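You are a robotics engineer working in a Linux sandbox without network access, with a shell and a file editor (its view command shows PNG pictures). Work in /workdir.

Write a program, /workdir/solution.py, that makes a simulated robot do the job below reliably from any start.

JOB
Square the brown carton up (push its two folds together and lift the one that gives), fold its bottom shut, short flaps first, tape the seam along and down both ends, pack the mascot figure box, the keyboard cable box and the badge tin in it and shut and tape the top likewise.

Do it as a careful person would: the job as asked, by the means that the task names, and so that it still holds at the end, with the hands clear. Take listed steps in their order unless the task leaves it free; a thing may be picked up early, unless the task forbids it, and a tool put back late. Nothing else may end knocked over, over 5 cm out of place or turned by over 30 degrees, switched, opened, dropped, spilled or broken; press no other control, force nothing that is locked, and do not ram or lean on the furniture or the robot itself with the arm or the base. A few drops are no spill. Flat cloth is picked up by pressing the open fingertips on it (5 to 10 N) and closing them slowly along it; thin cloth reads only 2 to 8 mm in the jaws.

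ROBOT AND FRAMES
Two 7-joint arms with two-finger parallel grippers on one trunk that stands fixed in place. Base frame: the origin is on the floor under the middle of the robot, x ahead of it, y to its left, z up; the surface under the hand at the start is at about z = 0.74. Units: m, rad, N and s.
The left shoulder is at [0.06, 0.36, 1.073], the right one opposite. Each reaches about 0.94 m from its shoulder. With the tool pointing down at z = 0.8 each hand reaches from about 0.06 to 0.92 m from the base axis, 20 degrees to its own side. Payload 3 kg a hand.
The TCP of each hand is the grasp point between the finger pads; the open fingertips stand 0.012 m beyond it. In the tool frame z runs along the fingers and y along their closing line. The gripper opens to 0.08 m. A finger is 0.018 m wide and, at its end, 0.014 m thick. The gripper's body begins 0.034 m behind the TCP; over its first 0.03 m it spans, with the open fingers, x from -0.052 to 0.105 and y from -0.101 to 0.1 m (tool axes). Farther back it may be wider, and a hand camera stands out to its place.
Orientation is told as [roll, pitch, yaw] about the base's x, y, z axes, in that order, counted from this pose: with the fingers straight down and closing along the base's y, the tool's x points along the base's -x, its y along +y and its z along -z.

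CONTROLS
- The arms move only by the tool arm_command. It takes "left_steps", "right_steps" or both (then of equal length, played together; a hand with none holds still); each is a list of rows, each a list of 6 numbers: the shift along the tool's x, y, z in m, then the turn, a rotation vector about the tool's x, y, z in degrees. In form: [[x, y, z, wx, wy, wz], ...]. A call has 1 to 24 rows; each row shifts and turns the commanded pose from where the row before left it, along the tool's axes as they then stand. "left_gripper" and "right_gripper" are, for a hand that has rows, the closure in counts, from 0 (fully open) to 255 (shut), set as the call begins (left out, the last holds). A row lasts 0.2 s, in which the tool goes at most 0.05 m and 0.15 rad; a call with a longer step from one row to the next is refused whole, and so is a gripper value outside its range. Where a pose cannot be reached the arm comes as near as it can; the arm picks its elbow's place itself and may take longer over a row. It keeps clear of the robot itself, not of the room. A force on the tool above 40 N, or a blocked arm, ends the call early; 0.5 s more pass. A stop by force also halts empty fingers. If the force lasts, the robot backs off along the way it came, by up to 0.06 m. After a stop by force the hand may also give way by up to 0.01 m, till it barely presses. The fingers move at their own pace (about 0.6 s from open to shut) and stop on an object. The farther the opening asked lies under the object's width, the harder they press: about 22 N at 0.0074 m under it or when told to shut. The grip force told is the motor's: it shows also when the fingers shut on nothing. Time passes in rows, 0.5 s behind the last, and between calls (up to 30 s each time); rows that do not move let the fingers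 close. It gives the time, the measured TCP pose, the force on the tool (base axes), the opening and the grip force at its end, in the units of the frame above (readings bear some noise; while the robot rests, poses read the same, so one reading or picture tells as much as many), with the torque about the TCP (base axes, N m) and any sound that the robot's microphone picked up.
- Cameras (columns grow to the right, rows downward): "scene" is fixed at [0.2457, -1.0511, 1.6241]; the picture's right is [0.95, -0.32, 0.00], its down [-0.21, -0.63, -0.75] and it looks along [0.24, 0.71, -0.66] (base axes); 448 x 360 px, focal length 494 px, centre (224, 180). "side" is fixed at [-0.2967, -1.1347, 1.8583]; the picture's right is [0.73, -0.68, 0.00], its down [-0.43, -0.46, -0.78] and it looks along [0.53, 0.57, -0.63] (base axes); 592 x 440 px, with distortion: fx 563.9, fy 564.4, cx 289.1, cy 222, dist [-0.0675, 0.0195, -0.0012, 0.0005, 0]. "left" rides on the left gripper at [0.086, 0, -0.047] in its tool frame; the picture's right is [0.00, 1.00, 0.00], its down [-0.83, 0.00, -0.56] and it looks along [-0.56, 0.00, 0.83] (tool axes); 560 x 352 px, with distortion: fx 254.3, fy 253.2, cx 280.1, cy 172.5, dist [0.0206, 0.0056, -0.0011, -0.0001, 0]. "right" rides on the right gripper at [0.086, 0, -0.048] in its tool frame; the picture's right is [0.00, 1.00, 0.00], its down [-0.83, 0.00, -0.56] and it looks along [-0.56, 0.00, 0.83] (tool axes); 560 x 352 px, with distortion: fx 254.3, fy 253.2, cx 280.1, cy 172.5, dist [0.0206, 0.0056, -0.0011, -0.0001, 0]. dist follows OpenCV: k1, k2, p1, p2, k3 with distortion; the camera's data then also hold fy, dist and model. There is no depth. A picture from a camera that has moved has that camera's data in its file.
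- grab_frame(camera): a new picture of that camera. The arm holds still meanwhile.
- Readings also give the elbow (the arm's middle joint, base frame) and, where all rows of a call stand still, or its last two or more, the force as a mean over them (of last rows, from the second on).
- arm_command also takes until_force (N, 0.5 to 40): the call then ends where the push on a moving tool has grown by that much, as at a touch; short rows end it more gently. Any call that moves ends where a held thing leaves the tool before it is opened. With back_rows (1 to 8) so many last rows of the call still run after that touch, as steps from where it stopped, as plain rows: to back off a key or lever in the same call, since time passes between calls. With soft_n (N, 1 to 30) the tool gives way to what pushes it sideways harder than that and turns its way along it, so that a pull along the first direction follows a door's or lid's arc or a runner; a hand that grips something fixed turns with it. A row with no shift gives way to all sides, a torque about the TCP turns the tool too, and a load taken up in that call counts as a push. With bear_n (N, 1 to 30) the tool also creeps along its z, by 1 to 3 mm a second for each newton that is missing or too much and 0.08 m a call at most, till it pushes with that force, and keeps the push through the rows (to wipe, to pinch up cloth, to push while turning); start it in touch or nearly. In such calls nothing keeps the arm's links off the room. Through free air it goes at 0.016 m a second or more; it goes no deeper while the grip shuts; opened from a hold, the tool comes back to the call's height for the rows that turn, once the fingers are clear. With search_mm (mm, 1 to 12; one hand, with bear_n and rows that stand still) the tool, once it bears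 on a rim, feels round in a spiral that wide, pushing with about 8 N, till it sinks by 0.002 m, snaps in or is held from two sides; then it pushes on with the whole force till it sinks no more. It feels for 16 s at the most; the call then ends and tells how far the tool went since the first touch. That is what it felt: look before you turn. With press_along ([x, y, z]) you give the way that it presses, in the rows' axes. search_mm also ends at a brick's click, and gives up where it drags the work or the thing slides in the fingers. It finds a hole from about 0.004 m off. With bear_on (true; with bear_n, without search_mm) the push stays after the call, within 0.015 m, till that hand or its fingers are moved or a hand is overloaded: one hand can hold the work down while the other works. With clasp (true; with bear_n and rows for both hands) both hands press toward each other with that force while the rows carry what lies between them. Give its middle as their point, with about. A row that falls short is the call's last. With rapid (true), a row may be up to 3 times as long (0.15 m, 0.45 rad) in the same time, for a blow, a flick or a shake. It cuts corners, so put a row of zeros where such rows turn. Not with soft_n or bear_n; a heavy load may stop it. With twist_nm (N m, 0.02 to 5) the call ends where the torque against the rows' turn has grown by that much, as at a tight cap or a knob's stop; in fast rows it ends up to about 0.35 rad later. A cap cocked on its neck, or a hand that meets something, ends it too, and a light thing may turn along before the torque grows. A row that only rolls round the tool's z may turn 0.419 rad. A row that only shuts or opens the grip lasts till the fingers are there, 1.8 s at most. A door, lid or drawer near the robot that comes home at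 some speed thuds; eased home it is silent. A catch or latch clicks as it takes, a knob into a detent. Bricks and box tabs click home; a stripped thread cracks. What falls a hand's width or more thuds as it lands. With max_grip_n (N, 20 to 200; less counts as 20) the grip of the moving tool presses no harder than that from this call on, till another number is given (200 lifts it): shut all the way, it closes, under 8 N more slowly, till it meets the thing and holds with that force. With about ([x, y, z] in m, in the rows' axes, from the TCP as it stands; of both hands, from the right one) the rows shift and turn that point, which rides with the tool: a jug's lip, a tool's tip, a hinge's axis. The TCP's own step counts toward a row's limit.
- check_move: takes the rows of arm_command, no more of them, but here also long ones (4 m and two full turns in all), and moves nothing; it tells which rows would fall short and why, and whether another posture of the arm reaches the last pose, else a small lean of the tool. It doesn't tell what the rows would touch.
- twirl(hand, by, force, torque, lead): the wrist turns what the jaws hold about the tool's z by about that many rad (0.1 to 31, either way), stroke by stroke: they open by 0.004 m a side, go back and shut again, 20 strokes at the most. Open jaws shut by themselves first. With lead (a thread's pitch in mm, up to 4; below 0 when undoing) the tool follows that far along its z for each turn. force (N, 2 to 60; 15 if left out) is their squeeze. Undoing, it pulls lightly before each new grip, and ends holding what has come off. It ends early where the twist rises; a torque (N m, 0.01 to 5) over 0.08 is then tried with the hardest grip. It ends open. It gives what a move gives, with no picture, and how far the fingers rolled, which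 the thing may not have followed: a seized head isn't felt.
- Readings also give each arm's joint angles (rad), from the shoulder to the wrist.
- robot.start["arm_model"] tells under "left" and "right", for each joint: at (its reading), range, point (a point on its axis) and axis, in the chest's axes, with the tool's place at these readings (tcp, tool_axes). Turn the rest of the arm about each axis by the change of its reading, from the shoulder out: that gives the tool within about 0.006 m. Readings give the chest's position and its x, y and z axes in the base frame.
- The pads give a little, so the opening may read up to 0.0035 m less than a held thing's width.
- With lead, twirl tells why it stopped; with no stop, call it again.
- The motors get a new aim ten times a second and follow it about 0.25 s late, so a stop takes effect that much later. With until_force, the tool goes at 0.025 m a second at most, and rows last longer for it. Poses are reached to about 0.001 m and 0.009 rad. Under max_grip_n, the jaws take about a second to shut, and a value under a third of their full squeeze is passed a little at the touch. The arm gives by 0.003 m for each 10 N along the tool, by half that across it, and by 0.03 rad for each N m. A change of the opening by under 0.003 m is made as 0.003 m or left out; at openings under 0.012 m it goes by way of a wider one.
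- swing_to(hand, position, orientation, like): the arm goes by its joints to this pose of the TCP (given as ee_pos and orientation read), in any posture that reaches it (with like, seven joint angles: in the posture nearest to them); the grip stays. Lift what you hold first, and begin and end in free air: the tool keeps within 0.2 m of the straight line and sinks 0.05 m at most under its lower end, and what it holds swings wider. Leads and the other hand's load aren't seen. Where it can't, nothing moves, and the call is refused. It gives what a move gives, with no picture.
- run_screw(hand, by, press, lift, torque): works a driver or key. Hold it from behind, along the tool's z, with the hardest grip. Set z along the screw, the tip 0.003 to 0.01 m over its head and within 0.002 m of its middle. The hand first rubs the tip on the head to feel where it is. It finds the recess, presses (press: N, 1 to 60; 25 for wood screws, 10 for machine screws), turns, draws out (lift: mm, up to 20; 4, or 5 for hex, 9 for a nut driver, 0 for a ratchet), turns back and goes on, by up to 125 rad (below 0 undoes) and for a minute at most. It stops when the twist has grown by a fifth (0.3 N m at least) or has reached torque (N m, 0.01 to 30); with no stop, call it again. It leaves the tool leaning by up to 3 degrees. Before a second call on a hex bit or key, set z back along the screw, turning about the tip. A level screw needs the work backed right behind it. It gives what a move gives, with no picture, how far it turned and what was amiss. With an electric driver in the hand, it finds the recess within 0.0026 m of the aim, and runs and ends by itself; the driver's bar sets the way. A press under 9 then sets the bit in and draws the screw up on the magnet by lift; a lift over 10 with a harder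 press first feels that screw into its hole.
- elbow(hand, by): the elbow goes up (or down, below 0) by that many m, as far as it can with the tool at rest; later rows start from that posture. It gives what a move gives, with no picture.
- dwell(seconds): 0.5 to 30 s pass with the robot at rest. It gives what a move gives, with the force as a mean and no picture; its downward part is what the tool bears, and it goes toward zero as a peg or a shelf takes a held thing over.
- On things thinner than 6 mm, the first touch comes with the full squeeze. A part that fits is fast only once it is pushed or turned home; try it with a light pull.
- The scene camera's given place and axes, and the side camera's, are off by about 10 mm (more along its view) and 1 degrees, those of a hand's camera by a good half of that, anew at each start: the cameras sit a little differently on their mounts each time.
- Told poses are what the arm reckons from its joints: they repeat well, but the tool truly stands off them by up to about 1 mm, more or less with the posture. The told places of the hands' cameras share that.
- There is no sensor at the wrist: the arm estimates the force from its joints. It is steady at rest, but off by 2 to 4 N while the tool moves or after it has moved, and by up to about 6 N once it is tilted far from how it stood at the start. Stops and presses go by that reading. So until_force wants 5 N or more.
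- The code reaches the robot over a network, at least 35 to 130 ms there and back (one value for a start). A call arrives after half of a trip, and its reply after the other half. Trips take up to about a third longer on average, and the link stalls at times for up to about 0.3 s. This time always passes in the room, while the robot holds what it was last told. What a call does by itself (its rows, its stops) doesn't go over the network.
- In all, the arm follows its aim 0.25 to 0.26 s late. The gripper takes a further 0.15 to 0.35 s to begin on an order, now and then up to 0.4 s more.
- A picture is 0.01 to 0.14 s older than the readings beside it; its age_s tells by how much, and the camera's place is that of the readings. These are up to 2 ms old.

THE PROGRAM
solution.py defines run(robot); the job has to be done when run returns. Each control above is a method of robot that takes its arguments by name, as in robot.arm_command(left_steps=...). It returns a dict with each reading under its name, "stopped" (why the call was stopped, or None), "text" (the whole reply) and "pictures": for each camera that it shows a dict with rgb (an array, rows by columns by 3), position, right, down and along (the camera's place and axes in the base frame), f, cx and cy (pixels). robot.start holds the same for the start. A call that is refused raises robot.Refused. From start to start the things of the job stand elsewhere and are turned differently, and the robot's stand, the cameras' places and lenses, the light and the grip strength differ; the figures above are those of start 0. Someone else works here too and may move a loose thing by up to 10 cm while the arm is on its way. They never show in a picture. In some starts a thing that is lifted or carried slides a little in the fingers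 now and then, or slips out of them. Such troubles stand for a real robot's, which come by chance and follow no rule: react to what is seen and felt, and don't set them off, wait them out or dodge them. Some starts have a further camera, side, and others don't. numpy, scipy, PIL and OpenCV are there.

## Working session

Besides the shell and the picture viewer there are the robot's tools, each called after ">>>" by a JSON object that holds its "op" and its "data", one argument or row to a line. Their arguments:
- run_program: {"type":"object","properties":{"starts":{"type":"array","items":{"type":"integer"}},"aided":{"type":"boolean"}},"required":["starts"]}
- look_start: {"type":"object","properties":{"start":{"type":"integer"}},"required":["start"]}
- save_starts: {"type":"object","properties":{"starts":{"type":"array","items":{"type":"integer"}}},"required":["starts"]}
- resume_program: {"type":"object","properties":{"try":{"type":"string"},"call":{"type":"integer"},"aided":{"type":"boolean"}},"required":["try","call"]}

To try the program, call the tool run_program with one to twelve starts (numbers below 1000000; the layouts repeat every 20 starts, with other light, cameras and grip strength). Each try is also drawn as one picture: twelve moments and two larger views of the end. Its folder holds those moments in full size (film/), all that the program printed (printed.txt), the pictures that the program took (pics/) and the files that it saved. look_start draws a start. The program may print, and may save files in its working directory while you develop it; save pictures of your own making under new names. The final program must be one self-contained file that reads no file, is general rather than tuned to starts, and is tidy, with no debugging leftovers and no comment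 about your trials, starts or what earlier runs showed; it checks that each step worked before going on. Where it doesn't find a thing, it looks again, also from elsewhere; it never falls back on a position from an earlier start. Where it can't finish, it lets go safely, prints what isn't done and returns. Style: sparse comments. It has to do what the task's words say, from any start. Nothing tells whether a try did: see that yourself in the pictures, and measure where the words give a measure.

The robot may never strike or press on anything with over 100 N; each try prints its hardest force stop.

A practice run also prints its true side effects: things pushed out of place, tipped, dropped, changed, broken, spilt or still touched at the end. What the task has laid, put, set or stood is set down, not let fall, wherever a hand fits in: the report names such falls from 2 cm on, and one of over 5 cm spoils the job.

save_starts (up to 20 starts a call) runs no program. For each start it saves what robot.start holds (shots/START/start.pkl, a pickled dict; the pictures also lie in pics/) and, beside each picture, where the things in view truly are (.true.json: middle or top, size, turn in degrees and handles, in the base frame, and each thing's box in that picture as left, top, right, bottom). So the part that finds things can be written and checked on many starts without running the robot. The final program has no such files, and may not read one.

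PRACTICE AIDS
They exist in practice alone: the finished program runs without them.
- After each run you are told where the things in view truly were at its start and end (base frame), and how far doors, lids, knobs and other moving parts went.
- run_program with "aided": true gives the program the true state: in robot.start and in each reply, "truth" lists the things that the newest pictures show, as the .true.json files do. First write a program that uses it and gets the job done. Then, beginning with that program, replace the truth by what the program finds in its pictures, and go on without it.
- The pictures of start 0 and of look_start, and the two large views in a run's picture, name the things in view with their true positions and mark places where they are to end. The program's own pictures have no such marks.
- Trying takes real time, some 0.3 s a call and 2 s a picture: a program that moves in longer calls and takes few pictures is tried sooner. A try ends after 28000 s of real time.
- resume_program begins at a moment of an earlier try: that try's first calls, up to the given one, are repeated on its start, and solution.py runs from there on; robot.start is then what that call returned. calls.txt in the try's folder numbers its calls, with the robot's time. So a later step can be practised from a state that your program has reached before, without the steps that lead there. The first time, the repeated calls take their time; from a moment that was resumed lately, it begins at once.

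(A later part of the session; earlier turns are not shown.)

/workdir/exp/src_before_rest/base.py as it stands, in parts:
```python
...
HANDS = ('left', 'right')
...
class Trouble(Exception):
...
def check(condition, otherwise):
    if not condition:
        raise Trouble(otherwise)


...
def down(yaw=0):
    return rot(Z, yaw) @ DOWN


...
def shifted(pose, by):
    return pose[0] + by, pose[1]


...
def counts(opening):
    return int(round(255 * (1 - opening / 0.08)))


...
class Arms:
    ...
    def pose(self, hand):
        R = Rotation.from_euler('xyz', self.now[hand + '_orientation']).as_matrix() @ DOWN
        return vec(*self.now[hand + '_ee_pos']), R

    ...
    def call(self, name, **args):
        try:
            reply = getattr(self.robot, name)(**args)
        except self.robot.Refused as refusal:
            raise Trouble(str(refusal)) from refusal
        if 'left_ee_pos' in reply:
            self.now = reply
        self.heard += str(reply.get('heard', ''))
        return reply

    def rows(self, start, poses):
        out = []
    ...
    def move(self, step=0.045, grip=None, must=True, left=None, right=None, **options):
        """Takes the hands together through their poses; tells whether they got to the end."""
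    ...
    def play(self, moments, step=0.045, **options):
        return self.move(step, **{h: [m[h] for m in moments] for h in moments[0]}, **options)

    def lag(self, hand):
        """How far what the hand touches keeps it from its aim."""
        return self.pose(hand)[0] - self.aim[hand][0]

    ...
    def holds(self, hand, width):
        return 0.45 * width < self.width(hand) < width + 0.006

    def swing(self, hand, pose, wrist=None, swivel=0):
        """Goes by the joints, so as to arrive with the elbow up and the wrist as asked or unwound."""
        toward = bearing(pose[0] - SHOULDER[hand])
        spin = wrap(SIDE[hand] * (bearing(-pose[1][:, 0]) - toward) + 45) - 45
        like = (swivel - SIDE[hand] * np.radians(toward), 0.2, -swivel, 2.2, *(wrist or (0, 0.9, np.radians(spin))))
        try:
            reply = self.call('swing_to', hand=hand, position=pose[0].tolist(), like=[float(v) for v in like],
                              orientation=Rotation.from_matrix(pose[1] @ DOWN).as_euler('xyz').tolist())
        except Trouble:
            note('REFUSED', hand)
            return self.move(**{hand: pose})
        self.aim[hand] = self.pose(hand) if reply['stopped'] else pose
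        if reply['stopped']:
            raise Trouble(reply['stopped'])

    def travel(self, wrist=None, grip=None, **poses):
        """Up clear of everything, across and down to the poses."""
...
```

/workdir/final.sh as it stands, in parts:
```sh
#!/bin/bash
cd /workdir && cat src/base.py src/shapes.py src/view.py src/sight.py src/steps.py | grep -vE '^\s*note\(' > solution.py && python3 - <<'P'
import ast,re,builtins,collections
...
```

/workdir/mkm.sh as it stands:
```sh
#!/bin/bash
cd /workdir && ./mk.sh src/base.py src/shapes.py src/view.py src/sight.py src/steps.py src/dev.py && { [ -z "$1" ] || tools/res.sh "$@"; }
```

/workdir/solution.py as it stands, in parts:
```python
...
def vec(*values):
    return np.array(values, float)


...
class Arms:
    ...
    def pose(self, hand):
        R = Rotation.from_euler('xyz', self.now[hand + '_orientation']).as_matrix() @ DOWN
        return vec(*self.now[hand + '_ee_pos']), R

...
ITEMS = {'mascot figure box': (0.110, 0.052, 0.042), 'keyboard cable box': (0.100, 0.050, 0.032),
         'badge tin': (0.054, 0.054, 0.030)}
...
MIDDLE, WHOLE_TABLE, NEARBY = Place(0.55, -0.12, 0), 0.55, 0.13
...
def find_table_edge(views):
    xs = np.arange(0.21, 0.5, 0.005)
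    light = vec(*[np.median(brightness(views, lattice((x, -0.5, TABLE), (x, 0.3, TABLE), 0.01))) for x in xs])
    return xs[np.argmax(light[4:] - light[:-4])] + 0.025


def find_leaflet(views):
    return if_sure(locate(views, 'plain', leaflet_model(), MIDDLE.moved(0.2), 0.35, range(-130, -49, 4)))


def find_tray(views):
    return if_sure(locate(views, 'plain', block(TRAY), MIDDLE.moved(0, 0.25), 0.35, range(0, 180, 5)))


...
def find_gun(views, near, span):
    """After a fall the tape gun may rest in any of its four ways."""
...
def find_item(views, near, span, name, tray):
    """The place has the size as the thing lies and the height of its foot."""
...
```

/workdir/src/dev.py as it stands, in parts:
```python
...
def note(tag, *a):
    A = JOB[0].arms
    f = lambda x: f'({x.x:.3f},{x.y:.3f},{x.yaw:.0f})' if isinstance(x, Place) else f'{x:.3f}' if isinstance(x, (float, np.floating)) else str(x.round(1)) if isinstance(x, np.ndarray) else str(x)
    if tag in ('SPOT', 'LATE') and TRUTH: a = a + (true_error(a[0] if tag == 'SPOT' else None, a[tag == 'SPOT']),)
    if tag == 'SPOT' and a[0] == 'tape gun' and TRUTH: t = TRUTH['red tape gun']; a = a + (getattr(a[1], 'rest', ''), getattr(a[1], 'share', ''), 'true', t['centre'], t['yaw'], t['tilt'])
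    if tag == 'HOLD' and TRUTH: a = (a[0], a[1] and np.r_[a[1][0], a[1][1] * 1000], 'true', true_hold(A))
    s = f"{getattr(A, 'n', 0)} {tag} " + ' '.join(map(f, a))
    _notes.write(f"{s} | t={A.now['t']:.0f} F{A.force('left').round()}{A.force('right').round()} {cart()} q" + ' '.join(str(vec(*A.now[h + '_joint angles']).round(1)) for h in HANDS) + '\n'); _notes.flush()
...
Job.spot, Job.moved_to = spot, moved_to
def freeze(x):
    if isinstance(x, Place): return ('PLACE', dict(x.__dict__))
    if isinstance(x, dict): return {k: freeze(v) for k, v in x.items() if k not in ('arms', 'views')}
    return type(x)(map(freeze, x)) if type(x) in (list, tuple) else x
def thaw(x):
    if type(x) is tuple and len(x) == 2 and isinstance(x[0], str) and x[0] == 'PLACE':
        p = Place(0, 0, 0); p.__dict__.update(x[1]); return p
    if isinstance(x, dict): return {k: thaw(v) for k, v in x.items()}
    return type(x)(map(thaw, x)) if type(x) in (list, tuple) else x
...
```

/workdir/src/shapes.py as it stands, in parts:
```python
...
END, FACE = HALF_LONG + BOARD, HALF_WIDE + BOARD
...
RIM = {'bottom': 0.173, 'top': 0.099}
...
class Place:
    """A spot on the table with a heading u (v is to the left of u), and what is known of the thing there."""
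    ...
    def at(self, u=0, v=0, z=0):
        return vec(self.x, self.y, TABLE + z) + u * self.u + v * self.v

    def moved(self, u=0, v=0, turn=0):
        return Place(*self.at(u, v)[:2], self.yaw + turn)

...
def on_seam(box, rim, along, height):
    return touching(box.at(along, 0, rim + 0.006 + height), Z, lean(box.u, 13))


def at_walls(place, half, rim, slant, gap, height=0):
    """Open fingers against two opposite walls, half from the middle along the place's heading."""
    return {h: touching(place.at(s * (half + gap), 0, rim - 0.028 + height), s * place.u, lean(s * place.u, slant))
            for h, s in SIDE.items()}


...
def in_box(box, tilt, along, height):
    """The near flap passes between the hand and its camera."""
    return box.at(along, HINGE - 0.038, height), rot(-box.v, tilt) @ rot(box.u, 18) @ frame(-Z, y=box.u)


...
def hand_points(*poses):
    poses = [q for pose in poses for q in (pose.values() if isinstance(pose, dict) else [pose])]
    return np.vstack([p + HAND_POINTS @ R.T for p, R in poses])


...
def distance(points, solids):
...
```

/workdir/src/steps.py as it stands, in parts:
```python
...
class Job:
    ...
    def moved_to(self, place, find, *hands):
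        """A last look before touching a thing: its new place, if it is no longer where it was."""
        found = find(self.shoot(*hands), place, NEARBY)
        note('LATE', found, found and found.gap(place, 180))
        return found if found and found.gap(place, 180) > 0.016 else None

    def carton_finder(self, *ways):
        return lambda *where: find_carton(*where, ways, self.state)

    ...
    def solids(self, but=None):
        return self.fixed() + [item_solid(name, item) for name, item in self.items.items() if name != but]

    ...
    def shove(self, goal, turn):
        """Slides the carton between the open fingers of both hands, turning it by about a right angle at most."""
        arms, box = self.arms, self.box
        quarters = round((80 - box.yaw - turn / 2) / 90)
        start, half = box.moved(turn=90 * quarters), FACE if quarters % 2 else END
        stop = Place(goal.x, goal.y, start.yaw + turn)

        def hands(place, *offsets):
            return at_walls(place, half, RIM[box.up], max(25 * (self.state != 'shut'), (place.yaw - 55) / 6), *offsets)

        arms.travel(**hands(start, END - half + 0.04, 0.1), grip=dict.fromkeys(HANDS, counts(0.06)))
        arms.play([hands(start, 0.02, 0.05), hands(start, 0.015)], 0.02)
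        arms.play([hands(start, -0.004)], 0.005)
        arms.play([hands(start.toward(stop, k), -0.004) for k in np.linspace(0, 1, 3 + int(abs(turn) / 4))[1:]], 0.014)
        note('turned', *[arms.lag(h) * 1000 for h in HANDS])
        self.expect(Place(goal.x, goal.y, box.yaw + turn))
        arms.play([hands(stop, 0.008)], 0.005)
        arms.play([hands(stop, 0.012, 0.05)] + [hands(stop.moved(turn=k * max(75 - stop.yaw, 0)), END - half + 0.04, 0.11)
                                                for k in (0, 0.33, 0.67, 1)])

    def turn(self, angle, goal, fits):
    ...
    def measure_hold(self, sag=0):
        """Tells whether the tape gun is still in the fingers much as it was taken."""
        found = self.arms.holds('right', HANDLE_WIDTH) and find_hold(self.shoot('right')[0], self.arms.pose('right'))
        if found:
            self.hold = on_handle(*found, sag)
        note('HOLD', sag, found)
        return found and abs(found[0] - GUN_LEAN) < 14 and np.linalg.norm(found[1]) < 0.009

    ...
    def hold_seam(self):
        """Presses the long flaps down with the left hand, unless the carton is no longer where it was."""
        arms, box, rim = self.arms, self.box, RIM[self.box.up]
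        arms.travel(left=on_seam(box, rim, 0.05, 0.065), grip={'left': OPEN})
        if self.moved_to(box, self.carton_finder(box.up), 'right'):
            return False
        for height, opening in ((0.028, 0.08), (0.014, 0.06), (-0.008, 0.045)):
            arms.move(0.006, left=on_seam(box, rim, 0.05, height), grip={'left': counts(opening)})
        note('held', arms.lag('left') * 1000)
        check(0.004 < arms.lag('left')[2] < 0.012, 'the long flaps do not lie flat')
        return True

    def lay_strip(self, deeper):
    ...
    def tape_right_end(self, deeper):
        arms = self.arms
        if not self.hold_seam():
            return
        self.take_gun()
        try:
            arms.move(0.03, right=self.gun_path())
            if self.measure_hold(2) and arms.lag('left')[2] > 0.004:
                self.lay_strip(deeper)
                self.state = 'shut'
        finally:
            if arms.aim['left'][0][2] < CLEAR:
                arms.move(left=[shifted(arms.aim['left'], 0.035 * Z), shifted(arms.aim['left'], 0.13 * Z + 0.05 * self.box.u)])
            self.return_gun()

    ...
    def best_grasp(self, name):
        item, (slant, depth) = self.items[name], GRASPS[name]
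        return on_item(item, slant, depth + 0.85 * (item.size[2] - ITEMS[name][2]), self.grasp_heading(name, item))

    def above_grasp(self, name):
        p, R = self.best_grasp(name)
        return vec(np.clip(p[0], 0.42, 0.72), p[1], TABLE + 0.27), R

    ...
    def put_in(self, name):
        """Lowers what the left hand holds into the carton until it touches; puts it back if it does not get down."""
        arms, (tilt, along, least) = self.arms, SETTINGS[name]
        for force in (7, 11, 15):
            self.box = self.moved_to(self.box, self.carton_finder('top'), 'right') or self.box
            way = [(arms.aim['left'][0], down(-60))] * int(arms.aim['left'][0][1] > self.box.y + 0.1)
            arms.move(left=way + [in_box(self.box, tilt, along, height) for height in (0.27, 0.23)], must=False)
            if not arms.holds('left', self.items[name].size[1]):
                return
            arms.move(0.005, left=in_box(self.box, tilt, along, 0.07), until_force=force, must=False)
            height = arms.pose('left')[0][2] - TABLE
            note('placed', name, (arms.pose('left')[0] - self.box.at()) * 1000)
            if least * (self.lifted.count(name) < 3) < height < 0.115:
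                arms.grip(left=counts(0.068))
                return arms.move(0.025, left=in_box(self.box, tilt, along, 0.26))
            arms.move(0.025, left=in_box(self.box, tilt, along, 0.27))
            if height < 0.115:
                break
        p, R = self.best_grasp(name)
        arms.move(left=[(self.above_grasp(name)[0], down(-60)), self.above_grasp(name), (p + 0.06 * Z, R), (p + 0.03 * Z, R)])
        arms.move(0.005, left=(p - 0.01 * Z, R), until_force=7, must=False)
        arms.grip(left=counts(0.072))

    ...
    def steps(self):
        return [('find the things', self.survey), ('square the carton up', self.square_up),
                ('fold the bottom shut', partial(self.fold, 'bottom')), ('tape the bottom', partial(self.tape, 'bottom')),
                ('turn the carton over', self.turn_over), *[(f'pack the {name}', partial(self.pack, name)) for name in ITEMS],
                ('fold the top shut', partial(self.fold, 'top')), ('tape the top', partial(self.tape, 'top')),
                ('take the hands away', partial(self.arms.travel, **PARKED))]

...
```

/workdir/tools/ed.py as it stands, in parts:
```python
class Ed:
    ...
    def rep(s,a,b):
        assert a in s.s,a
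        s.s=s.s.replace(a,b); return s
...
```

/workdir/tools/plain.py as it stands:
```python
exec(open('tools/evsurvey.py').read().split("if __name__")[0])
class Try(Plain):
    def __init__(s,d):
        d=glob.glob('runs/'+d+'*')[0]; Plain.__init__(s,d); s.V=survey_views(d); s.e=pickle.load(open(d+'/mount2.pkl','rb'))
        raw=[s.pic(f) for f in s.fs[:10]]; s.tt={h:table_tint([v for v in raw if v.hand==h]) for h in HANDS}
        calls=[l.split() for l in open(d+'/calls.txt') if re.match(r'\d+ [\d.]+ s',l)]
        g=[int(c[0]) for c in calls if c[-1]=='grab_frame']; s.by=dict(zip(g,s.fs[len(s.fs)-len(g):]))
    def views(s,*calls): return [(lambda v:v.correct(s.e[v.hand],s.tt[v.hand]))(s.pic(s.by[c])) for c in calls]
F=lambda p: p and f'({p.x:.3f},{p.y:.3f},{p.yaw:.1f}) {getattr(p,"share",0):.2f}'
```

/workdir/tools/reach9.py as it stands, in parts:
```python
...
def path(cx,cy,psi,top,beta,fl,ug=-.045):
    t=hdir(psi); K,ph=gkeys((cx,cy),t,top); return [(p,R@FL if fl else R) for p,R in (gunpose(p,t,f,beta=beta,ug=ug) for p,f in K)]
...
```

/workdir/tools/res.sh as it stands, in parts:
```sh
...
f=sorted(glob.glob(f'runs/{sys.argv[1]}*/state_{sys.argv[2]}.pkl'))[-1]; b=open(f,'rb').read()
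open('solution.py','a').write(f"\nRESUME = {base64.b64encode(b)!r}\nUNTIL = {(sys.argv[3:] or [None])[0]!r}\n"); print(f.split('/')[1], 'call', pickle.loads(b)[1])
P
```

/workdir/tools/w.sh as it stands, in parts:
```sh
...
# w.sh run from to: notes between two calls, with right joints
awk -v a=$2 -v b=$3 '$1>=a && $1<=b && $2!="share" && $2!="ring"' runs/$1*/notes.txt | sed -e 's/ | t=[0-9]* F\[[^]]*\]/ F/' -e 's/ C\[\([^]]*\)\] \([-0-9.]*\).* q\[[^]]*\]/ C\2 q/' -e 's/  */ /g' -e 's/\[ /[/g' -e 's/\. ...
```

```bash
cd /workdir && cp -r src exp/src_v3 && python3 - <<'P'
import sys; sys.path.insert(0,'tools')
from ed import Ed
with Ed('src/base.py') as e:
    e.rep("""            self.now = reply
        self.heard""","""            self.now = reply
        # a stop of one arm leaves both commanded to where they are
        if reply.get('stopped'):
            self.aim = {h: self.pose(h) for h in HANDS}
        self.heard""")
    e.rep("""        self.aim[hand] = self.pose(hand) if reply['stopped'] else pose
        if reply['stopped']:
            raise Trouble(reply['stopped'])
""","""        check(not reply['stopped'], reply['stopped'])
        self.aim[hand] = pose
""")
with Ed('src/steps.py') as e:
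    e.rep("""        arms, box = self.arms, self.box
        quarters = round((80 - box.yaw - turn / 2) / 90)
        start, half = box.moved(turn=90 * quarters), FACE if quarters % 2 else END
        stop = Place(goal.x, goal.y, start.yaw + turn)

        def hands(place, *offsets):
            return at_walls(place, half, RIM[box.up], max(25 * (self.state != 'shut'), (place.yaw - 55) / 6), *offsets)

        arms.travel(**hands(start, END - half + 0.04, 0.1), grip=dict.fromkeys(HANDS, counts(0.06)))
        arms.play([hands(start, 0.02, 0.05), hands(start, 0.015)], 0.02)
""","""        arms, box, rim, way = self.arms, self.box, RIM[self.box.up], goal.at() - self.box.at()
        quarters = round((80 - box.yaw - turn / 2) / 90)
        # the carton goes where the fingers push it and does not follow them along its walls
        if (abs(turn) < 8 and box.yaw > 115 and abs(way @ box.v) > abs(way @ box.u)
                and distance(hand_points(at_walls(box.moved(turn=-90), FACE, rim, 0, 0.02)), self.solids()).min() > 0.002):
            quarters = -1
        start, half = box.moved(turn=90 * quarters), FACE if quarters % 2 else END
        stop, slant = Place(goal.x, goal.y, start.yaw + turn), 25 * (self.state != 'shut' and half == END)

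        def hands(place, *offsets):
            return at_walls(place, half, rim, max(slant, (place.yaw - 55) / 6), *offsets)

        def overhead(place):
            return [hands(place.moved(turn=k), END - half + 0.04, 0.11) for k in np.arange(0, max(88 - place.yaw, 1), 14)]

        arms.travel(**overhead(start)[-1], grip=dict.fromkeys(HANDS, counts(0.06)))
        arms.play(overhead(start)[-2::-1] + [hands(start, 0.02, 0.05), hands(start, 0.015)], 0.02)
""")
    e.rep("""        arms.play([hands(stop, 0.012, 0.05)] + [hands(stop.moved(turn=k * max(75 - stop.yaw, 0)), END - half + 0.04, 0.11)
                                                for k in (0, 0.33, 0.67, 1)])
""","""        arms.play([hands(stop, 0.012, 0.05)] + overhead(stop))
""")
    e.rep("""        for height, opening in ((0.028, 0.08), (0.014, 0.06), (-0.008, 0.045)):
            arms.move(0.006, left=on_seam(box, rim, 0.05, height), grip={'left': counts(opening)})
        note('held', arms.lag('left') * 1000)
        check(0.004 < arms.lag('left')[2] < 0.012, 'the long flaps do not lie flat')
        return True
""","""        for height, opening in ((0.028, 0.08), (0.014, 0.06)):
            arms.move(0.006, left=on_seam(box, rim, 0.05, height), grip={'left': counts(opening)})
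        self.press_seam()
        return True

    def press_seam(self):
        arms = self.arms
        arms.move(0.006, left=on_seam(self.box, RIM[self.box.up], 0.05, -0.008), grip={'left': counts(0.045)})
        note('held', arms.lag('left') * 1000)
        check(0.004 < arms.lag('left')[2] < 0.012 and arms.force('left')[2] > 5, 'the long flaps are not pressed flat')
""")
    e.rep("""            if self.measure_hold(2) and arms.lag('left')[2] > 0.004:
""","""            self.press_seam()
            if self.measure_hold(2):
""")
    e.rep("""        for force in (7, 11, 15):
            self.box = self.moved_to(self.box, self.carton_finder('top'), 'right') or self.box
            way = [(arms.aim['left'][0], down(-60))] * int(arms.aim['left'][0][1] > self.box.y + 0.1)
            arms.move(left=way + [in_box(self.box, tilt, along, height) for height in (0.27, 0.23)], must=False)
            if not arms.holds('left', self.items[name].size[1]):
                return
            arms.move(0.005, left=in_box(self.box, tilt, along, 0.07), until_force=force, must=False)
""","""        above, R = shifted(self.above_grasp(name), 0.04 * Z)
        way = (above, down(-60) if above[1] > self.box.y + 0.1 else R)

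        def inside(height):
            return in_box(self.box, tilt, along, height)

        arms.move(left=[way, inside(0.31)], must=False)
        for force in (7, 11, 15):
            arms.move(left=[inside(0.31), inside(0.29)], must=False)
            if not arms.holds('left', self.items[name].size[1]):
                return
            self.box = self.moved_to(self.box, self.carton_finder('top'), 'right') or self.box
            arms.move(0.02, left=[inside(0.29), inside(0.23)], must=False)
            arms.move(0.005, left=inside(0.07), until_force=force, must=False)
""")
    e.rep("""                return arms.move(0.025, left=in_box(self.box, tilt, along, 0.26))
            arms.move(0.025, left=in_box(self.box, tilt, along, 0.27))
""","""                return arms.move(0.025, left=inside(0.26))
            arms.move(0.025, left=inside(0.31))
""")
    e.rep("""        arms.move(left=[(self.above_grasp(name)[0], down(-60)), self.above_grasp(name), (p + 0.06 * Z, R), (p + 0.03 * Z, R)])
""","""        arms.move(left=[way, self.above_grasp(name), (p + 0.06 * Z, R), (p + 0.03 * Z, R)])
""")
P
sed -n '/def put_in/,/def pack/p' src/steps.py; sed -n 1,40p tools/emu.py
```

```text
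    def put_in(self, name):
        """Lowers what the left hand holds into the carton until it touches; puts it back if it does not get down."""
        arms, (tilt, along, least) = self.arms, SETTINGS[name]
        above, R = shifted(self.above_grasp(name), 0.04 * Z)
        way = (above, down(-60) if above[1] > self.box.y + 0.1 else R)

        def inside(height):
            return in_box(self.box, tilt, along, height)

        arms.move(left=[way, inside(0.31)], must=False)
        for force in (7, 11, 15):
            arms.move(left=[inside(0.31), inside(0.29)], must=False)
            if not arms.holds('left', self.items[name].size[1]):
                return
            self.box = self.moved_to(self.box, self.carton_finder('top'), 'right') or self.box
            arms.move(0.02, left=[inside(0.29), inside(0.23)], must=False)
            arms.move(0.005, left=inside(0.07), until_force=force, must=False)
            height = arms.pose('left')[0][2] - TABLE
            note('placed', name, (arms.pose('left')[0] - self.box.at()) * 1000)
            if least * (self.lifted.count(name) < 3) < height < 0.115:
                arms.grip(left=counts(0.068))
                return arms.move(0.025, left=inside(0.26))
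            arms.move(0.025, left=inside(0.31))
            if height < 0.115:
                break
        p, R = self.best_grasp(name)
        arms.move(left=[way, self.above_grasp(name), (p + 0.06 * Z, R), (p + 0.03 * Z, R)])
        arms.move(0.005, left=(p - 0.01 * Z, R), until_force=7, must=False)
        arms.grip(left=counts(0.072))

    def pack(self, name):
exec(open('tools/env.py').read())
def spinv(ax,a):
    K=np.array([[0,-ax[2],ax[1]],[ax[2],0,-ax[0]],[-ax[1],ax[0],0]]); return np.eye(3)+np.sin(a)[:,None,None]*K+(1-np.cos(a))[:,None,None]*(K@K)
def jacv(A,q):
    n=len(q); R=np.tile(np.eye(3),(n,1,1)); t=np.zeros((n,3)); P=[];W=[]
    for i in range(7):
        p=R@A.pt[i]+t; W.append(R@A.ax[i]); P.append(p); R=R@spinv(A.ax[i],q[:,i]-A.at[i]); t=p-R@A.pt[i]
    tcp=R@A.tcp+t; W=np.stack(W,1); P=np.stack(P,1)
    return np.concatenate([np.cross(W,tcp[:,None]-P),W],2).transpose(0,2,1),tcp,R@A.R,P
def dense(poses,step=.03,ang=.1):
    out=[poses[0]]
    for a,b in zip(poses,poses[1:]):
        out+=between(a,b,max(1,int(np.ceil(max(np.linalg.norm(b[0]-a[0])/step,Rotation.from_matrix(a[1].T@b[1]).magnitude()/ang)))))
    return out
def follow(A,q,poses):
    q=np.atleast_2d(q).copy(); Q=[];PP=[];E=[]
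    for p,R in poses:
        for it in range(5):
            J,tcp,Rq,P=jacv(A,q); e=np.concatenate([p-tcp,Rotation.from_matrix(R@Rq.transpose(0,2,1)).as_rotvec()],1)
            Ji=J.transpose(0,2,1)@np.linalg.inv(J@J.transpose(0,2,1)+1e-5*np.eye(6)); dq=(Ji@e[...,None])[...,0]
            push=np.maximum(0,A.lo+.3-q)-np.maximum(0,q-A.hi+.3); push[:,3]=0
            if it>=2 and (it==4 or not push.any()) and np.abs(e).max()<1e-3: break
            if it<3:
                nl=push-(Ji@(J@push[...,None]))[...,0]; dq+=nl*np.minimum(.6,.05/(np.linalg.norm(nl,axis=1,keepdims=True)+1e-9))
            q+=dq*np.minimum(1,.3/(np.abs(dq).max(1,keepdims=True)+1e-9))
        Q.append(q.copy()); PP.append(np.concatenate([P,tcp[:,None]],1)); E.append(np.linalg.norm(e,axis=1))
    return np.stack(Q,1),np.stack(PP,1),np.stack(E,1)
def margins(A,Q,E):
    m=np.minimum(Q-A.lo,A.hi-Q); m[...,3]=np.minimum(m[...,3]*3,Q[...,3]-.6)
    return np.where(E.max(1)<.004,m.min((1,2)),-9),m.min(1).argmin(1)+1
def hold(roller,f,phi,ug,beta,cam):
    u,v=-cos(phi)*Z-sin(phi)*f,sin(phi)*Z-cos(phi)*f; w=np.cross(u,v)
    return roller+(ug-.1415)*u+.033*v,frame(sin(beta)*u-cos(beta)*w,y=v*cam)
def tpath(b,end,ug,beta,cam,d=1):
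    K=[(-.16,.05,-20),(-.14,-.055,-44),(-.116,-.055,-44),(-.116,0,-40),(-.105,.01,-25),(-.07,.01,-10),(.04,.01,15),(.1,.01,40),(.116,0,52),(.116,-.078,52),(.116,-.078,36),(.15,-.07,36),(.15,.04,15)]
    return dense([hold(b.at(s*d,0,RIM[end]+.006+h),b.u*d,f,ug,beta,cam) for s,h,f in K])
def balls(A,q):
    """sphere centres (n,k,3) and radii of an arm"""
    J,tcp,R,P=jacv(A,q); z=R[:,:,2]; out=[];rad=[]
    def seg(a,b,r,n):
```

```bash
cd /workdir && python3 - <<'P'
import sys; sys.path.insert(0,'tools')
from ed import Ed
with Ed('src/steps.py') as e:
    e.rep("""        above, R = shifted(self.above_grasp(name), 0.04 * Z)
        way = (above, down(-60) if above[1] > self.box.y + 0.1 else R)
""","""        (p, R), above = self.best_grasp(name), self.above_grasp(name)
        turned = (above[0] + 0.04 * Z, down(-60) if p[1] > self.box.y + 0.1 else R)
""")
    e.rep("""        arms.move(left=[way, inside(0.31)], must=False)
        for force in (7, 11, 15):
            arms.move(left=[inside(0.31), inside(0.29)], must=False)
            if not arms.holds('left', self.items[name].size[1]):
                return
            self.box = self.moved_to(self.box, self.carton_finder('top'), 'right') or self.box
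            arms.move(0.02, left=[inside(0.29), inside(0.23)], must=False)
""","""        def carried(*poses):
            arms.move(left=list(poses), must=False)
            return arms.holds('left', self.items[name].size[1])

        if not carried(turned, inside(0.31)):
            return
        for force in (7, 11, 15):
            self.box = self.moved_to(self.box, self.carton_finder('top'), 'right') or self.box
            if not carried(inside(0.31), inside(0.23)):
                return
""")
    e.rep("""        p, R = self.best_grasp(name)
        arms.move(left=[way, self.above_grasp(name), (p + 0.06 * Z, R), (p + 0.03 * Z, R)])
""","""        arms.move(left=[turned, above, (p + 0.06 * Z, R), (p + 0.03 * Z, R)])
""")
print([1][-2::-1])
P
cat > tools/mkstate.py <<'P'
# mkstate.py RUN_startN stage call up state x y yaw [until]: appends a state made from an unaided try's survey
exec(open('tools/plain.py').read()); exec(open('src/steps.py').read()); import base64
d=open('src/dev.py').read(); exec(d[d.index('def freeze'):d.index('def thaw')])
class R0: start={h+k:v for h in HANDS for k,v in (('_orientation',[0,0,0]),('_ee_pos',[0,0,0]))}
r,stage,call,up,state,x,y,yaw=sys.argv[1:9]
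T=Try(r); J=Job(R0); V=T.V; J.mounts={h:(T.e[h],T.tt[h]) for h in HANDS}
J.tray,J.leaflet,J.gun,J.edge=find_tray(V),find_leaflet(V),find_gun(V,MIDDLE,WHOLE_TABLE),find_table_edge(V); J.lane=J.gun.y+.29; J.gun_home=J.gun
J.items={n:find_item(V,MIDDLE,WHOLE_TABLE,n,J.tray) for n in ITEMS}; J.box=Place(float(x),float(y),float(yaw),up=up,flaps=None); J.state=state
b=pickle.dumps(freeze((stage,int(call),None,J.__dict__,{})))
open('solution.py','a').write(f"\nRESUME = {base64.b64encode(b)!r}\nUNTIL = {(sys.argv[9:] or [stage])[0]!r}\nAT = {call}\n")
P
./mkm.sh && python3 tools/mkstate.py 097_start127 tapeB 327 bottom shut 0.469 -0.223 122.8 masc && cat >> solution.py <<'P'
AFTER = """
_tg = Job.take_gun
def _take_gun(self):
    if not globals().get('PROBED'):
        globals()['PROBED'] = True
        A.travel(right=(vec(0.38, -0.42, 0.79), down(0))); note('before probe')
        A.move(0.005, right=(vec(0.38, -0.42, 0.74), down(0)), until_force=8, must=False); A.call('dwell', seconds=1); note('after probe')
    _tg(self)
Job.take_gun = _take_gun
"""
P
python3 -m py_compile solution.py
```

```text
[]
```

>>> {"op": "resume_program", "data": {
  "try": "097_start127",
  "call": 327,
  "aided": true
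}}

```text
start 127: the program ran to its end; ended at 851 s after 192 calls; force stops 1, the hardest at 40 N; side effects: prize board was pushed out of place; picture: runs/101_start127/film.png
truly, at the start (base frame, m): brown carton middle [0.511, -0.201, 0.742], turned -78.0 degrees; mascot figure box middle [0.583, 0.029, 0.767], turned -90.0 degrees; brown carton inside top [0.467, -0.21, 0.818], turned -78.0 degrees; keyboard cable box middle [0.488, 0.036, 0.762], turned -94.0 degrees; badge tin middle [0.394, 0.043, 0.761], turned -94.0 degrees; brown carton back bottom flap middle [0.456, -0.366, 0.751], turned to 0.0 degrees (shut 90.0, open 0.0); brown carton right bottom flap middle [0.467, -0.395, 0.744], turned to -0.0 degrees (shut 90.0, open 0.0); brown carton back wall middle [0.543, -0.347, 0.751], turned to 178.0 degrees (shut 90.0, open 0.0); brown carton right wall middle [0.55, -0.377, 0.744], turned to 2.0 degrees (shut 90.0, open 0.0); red tape gun middle [0.525, -0.541, 0.769], turned 18.0 degrees; brown carton back top flap middle [0.63, -0.328, 0.751], turned to 0.0 degrees (shut 90.0, open 0.0); brown carton right top flap middle [0.633, -0.358, 0.744], turned to -0.0 degrees (shut 90.0, open 0.0); brown carton front bottom flap middle [0.424, -0.22, 0.742], turned to 0.1 degrees (shut 90.0, open 0.0); prize board middle [0.488, 0.036, 0.743], turned -94.0 degrees; purple lead middle [0.605, 0.245, 0.743]; brown carton left bottom flap middle [0.421, -0.19, 0.748], turned to 0.0 degrees (shut 90.0, open 0.0)
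truly, at the end (base frame, m): brown carton middle [0.537, -0.22, 0.793], turned -89.0 degrees; mascot figure box middle [0.444, -0.249, 0.768], turned 0.0 degrees; brown carton inside top [0.461, -0.222, 0.748], turned -89.0 degrees; keyboard cable box middle [0.476, 0.102, 0.762], turned -107.0 degrees; badge tin middle [0.385, 0.13, 0.761], turned -107.0 degrees; brown carton left top flap middle [0.458, -0.115, 0.878], turned to 0.0 degrees (shut 90.0, open 0.0); brown carton right top flap middle [0.462, -0.328, 0.878], turned to 1.2 degrees (shut 90.0, open 0.0); brown carton back top flap middle [0.383, -0.223, 0.881], turned to -0.2 degrees (shut 90.0, open 0.0); brown carton front top flap middle [0.537, -0.22, 0.882], turned to -0.5 degrees (shut 90.0, open 0.0); brown carton left wall middle [0.458, -0.115, 0.793], turned to 89.9 degrees (shut 90.0, open 0.0); brown carton right wall middle [0.462, -0.329, 0.793], turned to 89.9 degrees (shut 90.0, open 0.0); brown carton back wall middle [0.383, -0.223, 0.792], turned to 90.1 degrees (shut 90.0, open 0.0); brown carton left bottom flap middle [0.459, -0.153, 0.746], turned to 89.7 degrees (shut 90.0, open 0.0); brown carton right bottom flap middle [0.462, -0.291, 0.746], turned to 89.7 degrees (shut 90.0, open 0.0); brown carton back bottom flap middle [0.422, -0.223, 0.742], turned to 89.7 degrees (shut 90.0, open 0.0); red tape gun middle [0.526, -0.54, 0.769], turned 18.0 degrees
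truly, parts that move: brown carton back bottom flap turns from 90 (shut) to 0 (open) degrees: 0 at the start, 0 to 90 on the way, 89.7 at the end; brown carton right bottom flap turns from 90 (shut) to 0 (open) degrees: -0 at the start, -0 to 89.7 on the way, 89.7 at the end; brown carton back wall turns from 90 (shut) to 0 (open) degrees: 178 at the start, 90.1 to 178 on the way, 90.1 at the end; brown carton right wall turns from 90 (shut) to 0 (open) degrees: 2 at the start, 2 to 89.9 on the way, 89.9 at the end; brown carton back top flap turns from 90 (shut) to 0 (open) degrees: 0 at the start, -2.1 to 0.9 on the way, -0.2 at the end; brown carton right top flap turns from 90 (shut) to 0 (open) degrees: -0 at the start, -0 to 1.4 on the way, 1.2 at the end; brown carton front bottom flap turns from 90 (shut) to 0 (open) degrees: 0.1 at the start, 0.1 to 90 on the way, 89.9 at the end; brown carton left bottom flap turns from 90 (shut) to 0 (open) degrees: 0 at the start, 0 to 89.7 on the way, 89.7 at the end
Done
```

```bash
cd /workdir && grep -vE "share|ring| roll " runs/101_start127/notes.txt | sed -e 's/ C\[.* q\[/ q[/' -e 's/  */ /g' -e 's/| t=[0-9]* //' | cut -c1-175
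```

```text
327 ==== tapeB F[ 1. -1. -2.][0. 0. 0.] q[ 0.8 -0. 0.1 2. 0. 1.2 0.3] [-0. -0.3 -0. 2.3 -0. 1.2 -1.4]
332 SPOT carton (0.472,-0.229,122) err -0,1,-0.6 F[ 1. -0. -2.][-1. -2. -0.] q[ 0.9 -0. 0.1 2. 0. 1.2 0.3] [-0. -0.4 -0. 2.4 -0. 1.2 -1.5]
332 taping (0.510,-0.228,123) 0.033 -0.005 F[ 1. -0. -2.][-1. -2. -0.] q[ 0.9 -0. 0.1 2. 0. 1.2 0.3] [-0. -0.4 -0. 2.4 -0. 1.2 -1.5]
338 turned [5.3 4.4 0.3] [-3.3 -1.6 -0.2] F[11. 4. -5.][-13. -6. 2.] q[ 0.7 0.8 0.1 1.2 -0.1 1.1 -1.7] [-0.2 -0.2 0.4 2.8 0.1 0.5 -0.5]
346 SPOT carton (0.509,-0.229,122) err -1,1,-0.5 F[ 1. -2. -2.][-1. 1. 1.] q[0.8 0.1 0.1 1.9 0. 1.2 0.3] [-0.1 -0.3 0. 2.3 -0. 1.2 -1.5]
346 tape 0.662 1.000 F[ 1. -2. -2.][-1. 1. 1.] q[0.8 0.1 0.1 1.9 0. 1.2 0.3] [-0.1 -0.3 0. 2.3 -0. 1.2 -1.5]
346 taping (0.510,-0.228,123) 0.033 0.031 F[ 1. -2. -2.][-1. 1. 1.] q[0.8 0.1 0.1 1.9 0. 1.2 0.3] [-0.1 -0.3 0. 2.3 -0. 1.2 -1.5]
349 LATE (0.508,-0.225,123) 0.004 err 3,0,-0.4 F[-0. -1. -4.][-1. 0. -1.] q[ 0.9 0.4 0.1 1.8 0. 0.7 -0.1] [-0.1 -0.3 0. 2.3 -0. 1.2 -1.5]
352 held [-0.2 -0.4 7.6] F[-2. 3. 12.][-1. 1. -0.] q[ 0.9 0.5 0.1 1.8 -0. 0.6 -0.1] [-0.1 -0.3 0. 2.3 -0. 1.2 -1.5]
354 before probe F[-3. 3. 12.][-1. -0. -0.] q[ 0.9 0.5 0.1 1.8 -0. 0.6 -0.1] [-0.2 0.1 -0. 2.9 0.1 0.1 -0.2]
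356 after probe F[ 1. -0. -2.][-1. 1. -0.] q[ 0.9 0.5 0.1 1.8 -0. 0.6 -0.1] [-0.2 0.3 0. 2.9 0.1 -0.1 -0.2]
362 SPOT tape gun (0.526,-0.539,18) err 1,-0,0.4 plate 0.903 true [0.525, -0.539, 0.769] 18.000 0 F[ 0. -1. -1.][-2. -0. -1.] q[ 0.9 0.5 0.1 1.8 -0. 0.6 -0.1] [-0.7 0. 0.2 2.1
367 wrist [-0.2 0.3 -0.2 2.4 1.5 0.3 1. ] F[-2. -0. -0.][-1. -1. 0.] q[ 0.9 0.5 0.1 1.8 -0. 0.6 -0.1] [-0.2 0.3 -0.2 2.4 1.5 0.3 1. ]
370 HOLD 0 [26.2 1.3 -0. 0.3] true [25.7 2.3 0.1] F[-1. -1. -2.][-1. 2. -2.] q[ 0.9 0.5 0.1 1.8 -0. 0.6 -0.1] [-0.2 0.4 -0.1 2.4 1.7 0.3 0.8]
374 held [ 0.2 -0.9 7.8] F[-4. 2. 10.][-1. 2. -7.] q[ 0.9 0.5 0.1 1.8 -0. 0.6 -0.1] [-0.2 -0. -0.2 2.2 1.4 1. -1.6]
375 HOLD 2 [26.5 0.4 0. 0.4] true [27. 1.4 0. ] F[-4. 2. 10.][-1. 2. -7.] q[ 0.9 0.5 0.1 1.8 -0. 0.6 -0.1] [-0.2 -0. -0.2 2.2 1.4 1. -1.6]
386 parted snap F[-2. -0. 6.][ 0. 2. -6.] q[ 0.8 0.4 0.1 2. -0. 0.5 -0.1] [-0.2 -0. -0.2 2.2 1.4 1. -1.6]
390 HOLD 0 [26.5 1.2 -0. 0.5] true [26.1 2.2 -0.6] F[ 0. -2. -2.][-0. 1. -5.] q[ 0.8 0.1 0.1 2.1 0. 0.8 -0.1] [-0.2 0.3 -0.2 2.5 1.5 0.3 1.1]
392 laid [-30.9 -27.5 35.9] F[ 1. -2. -1.][-0. 1. -4.] q[ 0.8 0.1 0.1 2.1 0. 0.8 -0.1] [-0.2 0.4 -0.2 2.4 1.7 0.4 0.8]
401 SPOT tape gun (0.526,-0.540,18) err -0,-0,-0.4 plate 0.874 true [0.526, -0.54, 0.769] 18.000 0 F[ 0. -2. -3.][-0. 0. -2.] q[ 0.8 0.1 0.1 2.1 0. 0.8 -0.1] [-0.7 0. 0.2 2.1 
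410 SPOT carton (0.514,-0.233,122) err 1,1,-0.8 F[ 1. -2. -2.][-1. -1. -1.] q[0.8 0.1 0.1 1.9 0. 1.2 0.3] [-0.1 -0.3 0. 2.3 0. 1.2 -1.5]
410 tape 0.999 1.000 F[ 1. -2. -2.][-1. -1. -1.] q[0.8 0.1 0.1 1.9 0. 1.2 0.3] [-0.1 -0.3 0. 2.3 0. 1.2 -1.5]
410 tape 0.999 1.000 F[ 1. -2. -2.][-1. -1. -1.] q[0.8 0.1 0.1 1.9 0. 1.2 0.3] [-0.1 -0.3 0. 2.3 0. 1.2 -1.5]
410 taping (0.510,-0.228,123) 0.033 0.032 F[ 1. -2. -2.][-1. -1. -1.] q[0.8 0.1 0.1 1.9 0. 1.2 0.3] [-0.1 -0.3 0. 2.3 0. 1.2 -1.5]
416 turned [5.4 3.7 0.4] [-3.2 -1.6 -1.3] F[ 9. 5. -2.][-9. -6. 1.] q[ 0.5 0.9 0.3 1.2 -0.3 1.1 -1.7] [ 0.1 -0.2 0.2 2.9 0.1 0.5 -0.4]
424 SPOT carton (0.500,-0.210,33) err -0,2,0.8 F[-0. -2. -2.][ 0. -2. -1.] q[ 0.8 0.1 0. 1.8 0. 1.2 -0.2] [-0.1 -0.5 -0. 2.4 0. 1.2 -1.1]
430 turned [5.8 4.1 0.4] [-3. -1.7 -0.8] F[10. 4. -3.][-13. -6. 4.] q[ 0.6 0.9 0.3 1.2 -0.2 1.1 -1.7] [ 0.1 -0.1 0.1 2.8 0. 0.5 -0.4]
438 SPOT carton (0.496,-0.206,123) err 4,0,-0.3 F[ 1. -1. -1.][1. 0. 0.] q[0.8 0.1 0.1 1.9 0. 1.2 0.3] [-0.1 -0.3 -0. 2.3 -0. 1.2 -1.5]
438 tape 1.000 1.000 F[ 1. -1. -1.][1. 0. 0.] q[0.8 0.1 0.1 1.9 0. 1.2 0.3] [-0.1 -0.3 -0. 2.3 -0. 1.2 -1.5]
438 ==== flip F[ 1. -1. -1.][1. 0. 0.] q[0.8 0.1 0.1 1.9 0. 1.2 0.3] [-0.1 -0.3 -0. 2.3 -0. 1.2 -1.5]
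441 SPOT carton (0.496,-0.208,123) err 2,1,-0.4 F[ 1. 0. -1.][-1. -0. -1.] q[ 0.8 -0. 0.1 2. 0. 1.2 0.3] [-0. -0.3 0. 2.3 0. 1.2 -1.5]
441 flip (0.422,-0.244,77) 0.018 F[ 1. 0. -1.][-1. -0. -1.] q[ 0.8 -0. 0.1 2. 0. 1.2 0.3] [-0. -0.3 0. 2.3 0. 1.2 -1.5]
447 turned [ 1.4 4.6 -1. ] [ 0.1 -3.1 0.5] F[-0. 10. -2.][ -1. -11. -1.] q[ 0.7 0.4 0.1 2. 0. 0.7 -0.8] [ 0.1 -0. -0. 2.6 0.2 0.5 -1.7]
455 SPOT carton (0.474,-0.206,90) err 2,2,0.1 F[ 0. -1. -2.][-0. -1. -1.] q[ 0.6 0. 0.2 1.9 0. 1.2 -0.2] [-0. -0.5 -0. 2.5 0. 1.2 -1. ]
455 flip (0.470,-0.303,77) 0.019 F[ 0. -1. -2.][-0. -1. -1.] q[ 0.6 0. 0.2 1.9 0. 1.2 -0.2] [-0. -0.5 -0. 2.5 0. 1.2 -1. ]
462 clasp [0.8 4.4 0.1] [ 0.2 -5.2 0.4] F[ 0. 10. -2.][ -1. -12. -1.] q[-0.2 0.6 0.8 2.3 2.2 0.8 -0.8] [ 0.3 0.5 -0.7 2.4 1.1 1.8 0.2]
463 turned [ 2.6 5. -0.8] [-0.9 -4.2 0.8] F[ 1. 10. -5.][ -2. -10. -3.] q[0. 0.9 0.8 1.9 1.3 0.8 1.4] [ 0.2 0.5 -0.8 2.4 1.2 1.8 0.1]
468 clasp [ 1.8 4.2 -0.3] [ 0.8 -5.7 -0. ] F[ 1. 8. -2.][ -4. -11. -2.] q[ 0. 0.9 0.8 2.1 2. 0.9 -1.6] [ 0.1 0.5 -0.8 2.5 1.1 1.8 0. ]
469 turned [ 3. 5.3 -0.8] [ 1.4 -4.9 -0.4] F[ 3. 7. -3.][-2. -8. -2.] q[-0.1 0.9 0.8 1.9 1.4 0.7 0.5] [ 0.2 0.6 -0.7 2.4 1.3 1.8 0.1]
477 SPOT carton (0.425,-0.244,77) err 2,1,-0.6 F[ 0. -1. -2.][-1. -2. -1.] q[ 0.7 -0. 0.2 2. 0. 1.2 -0.1] [-0.1 -0.8 -0. 2.7 -0. 1.3 -1.2]
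477 ==== masc F[ 0. -1. -2.][-1. -2. -1.] q[ 0.7 -0. 0.2 2. 0. 1.2 -0.1] [-0.1 -0.8 -0. 2.7 -0. 1.3 -1.2]
480 SPOT carton (0.424,-0.245,78) err 1,1,0.2 F[ 0. 0. -2.][ 0. -0. -1.] q[ 0.7 -0. 0.2 2. 0. 1.2 -0.1] [-0.1 -0.8 -0. 2.6 -0. 1.3 -1.2]
480 home (0.462,-0.221,91) 0.022 -0.019 F[ 0. 0. -2.][ 0. -0. -1.] q[ 0.7 -0. 0.2 2. 0. 1.2 -0.1] [-0.1 -0.8 -0. 2.6 -0. 1.3 -1.2]
485 pinch 0.003 F[ 0. -0. -1.][-1. -0. -0.] q[ 1.1 0.5 0.1 1.8 -0. 0.8 -0.6] [-0.4 -0.4 -0. 2.4 -0. 1.1 -0.7]
495 SPOT carton (0.460,-0.221,91) err 2,2,0.1 F[-1. -2. 0.][ 0. -1. -0.] q[ 0.9 -0. -0.1 2. 0. 1.2 -0.1] [-0. -0.6 -0. 2.6 0. 1.3 -1.1]
495 home (0.462,-0.221,91) 0.022 0.020 F[-1. -2. 0.][ 0. -1. -0.] q[ 0.9 -0. -0.1 2. 0. 1.2 -0.1] [-0. -0.6 -0. 2.6 0. 1.3 -1.1]
500 SPOT mascot figure box (0.565,0.074,76) err 1,1,0.1 F[ 0. -0. -0.][-1. 0. -0.] q[ 0.7 0.4 -0.1 1.7 -0.2 1.2 -0.9] [-0.3 -0.7 0. 2.5 0.2 1.5 -0.8]
500 push 20.720 0 0.008 6.000 F[ 0. -0. -0.][-1. 0. -0.] q[ 0.7 0.4 -0.1 1.7 -0.2 1.2 -0.9] [-0.3 -0.7 0. 2.5 0.2 1.5 -0.8]
502 LATE (0.565,0.073,76) 0.002 err 0,1,-0.3 F[ 0. -2. -6.][-1. -1. -1.] q[ 0.4 0.4 -0. 2.1 0.7 0.7 -2. ] [-0.3 -0.7 0. 2.5 0.2 1.5 -0.8]
506 picked mascot figure box 0.051 F[-1. -2. -4.][-1. -0. -0.] q[ 0.4 0.1 -0.1 2.1 0.5 0.9 -1.8] [-0.3 -0.7 0. 2.5 0.2 1.5 -0.8]
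508 LATE (0.462,-0.221,92) 0.002 err 1,1,0.6 F[-2. 0. -5.][-0. -1. -1.] q[0.9 0.5 0.1 1.5 0.4 1.2 0.8] [-0.3 -0.7 0. 2.5 0.2 1.5 -0.8]
511 placed mascot figure box [-38.6 -13.6 100. ] F[-2. -2. -3.][-0. -1. -1.] q[0.9 0.7 0.1 1.6 0.5 0.8 0.6] [-0.3 -0.7 0. 2.5 0.2 1.5 -0.8]
519 SPOT carton (0.459,-0.221,91) err 1,1,0.1 F[ 0. -2. -3.][ 0. -0. -0.] q[ 0.8 -0. 0.1 2. 0. 1.2 -0.2] [-0. -0.6 -0. 2.6 0. 1.3 -1.1]
519 inside purple 3391.735 F[ 0. -2. -3.][ 0. -0. -0.] q[ 0.8 -0. 0.1 2. 0. 1.2 -0.2] [-0. -0.6 -0. 2.6 0. 1.3 -1.1]
519 inside purple 3391.735 F[ 0. -2. -3.][ 0. -0. -0.] q[ 0.8 -0. 0.1 2. 0. 1.2 -0.2] [-0. -0.6 -0. 2.6 0. 1.3 -1.1]
```

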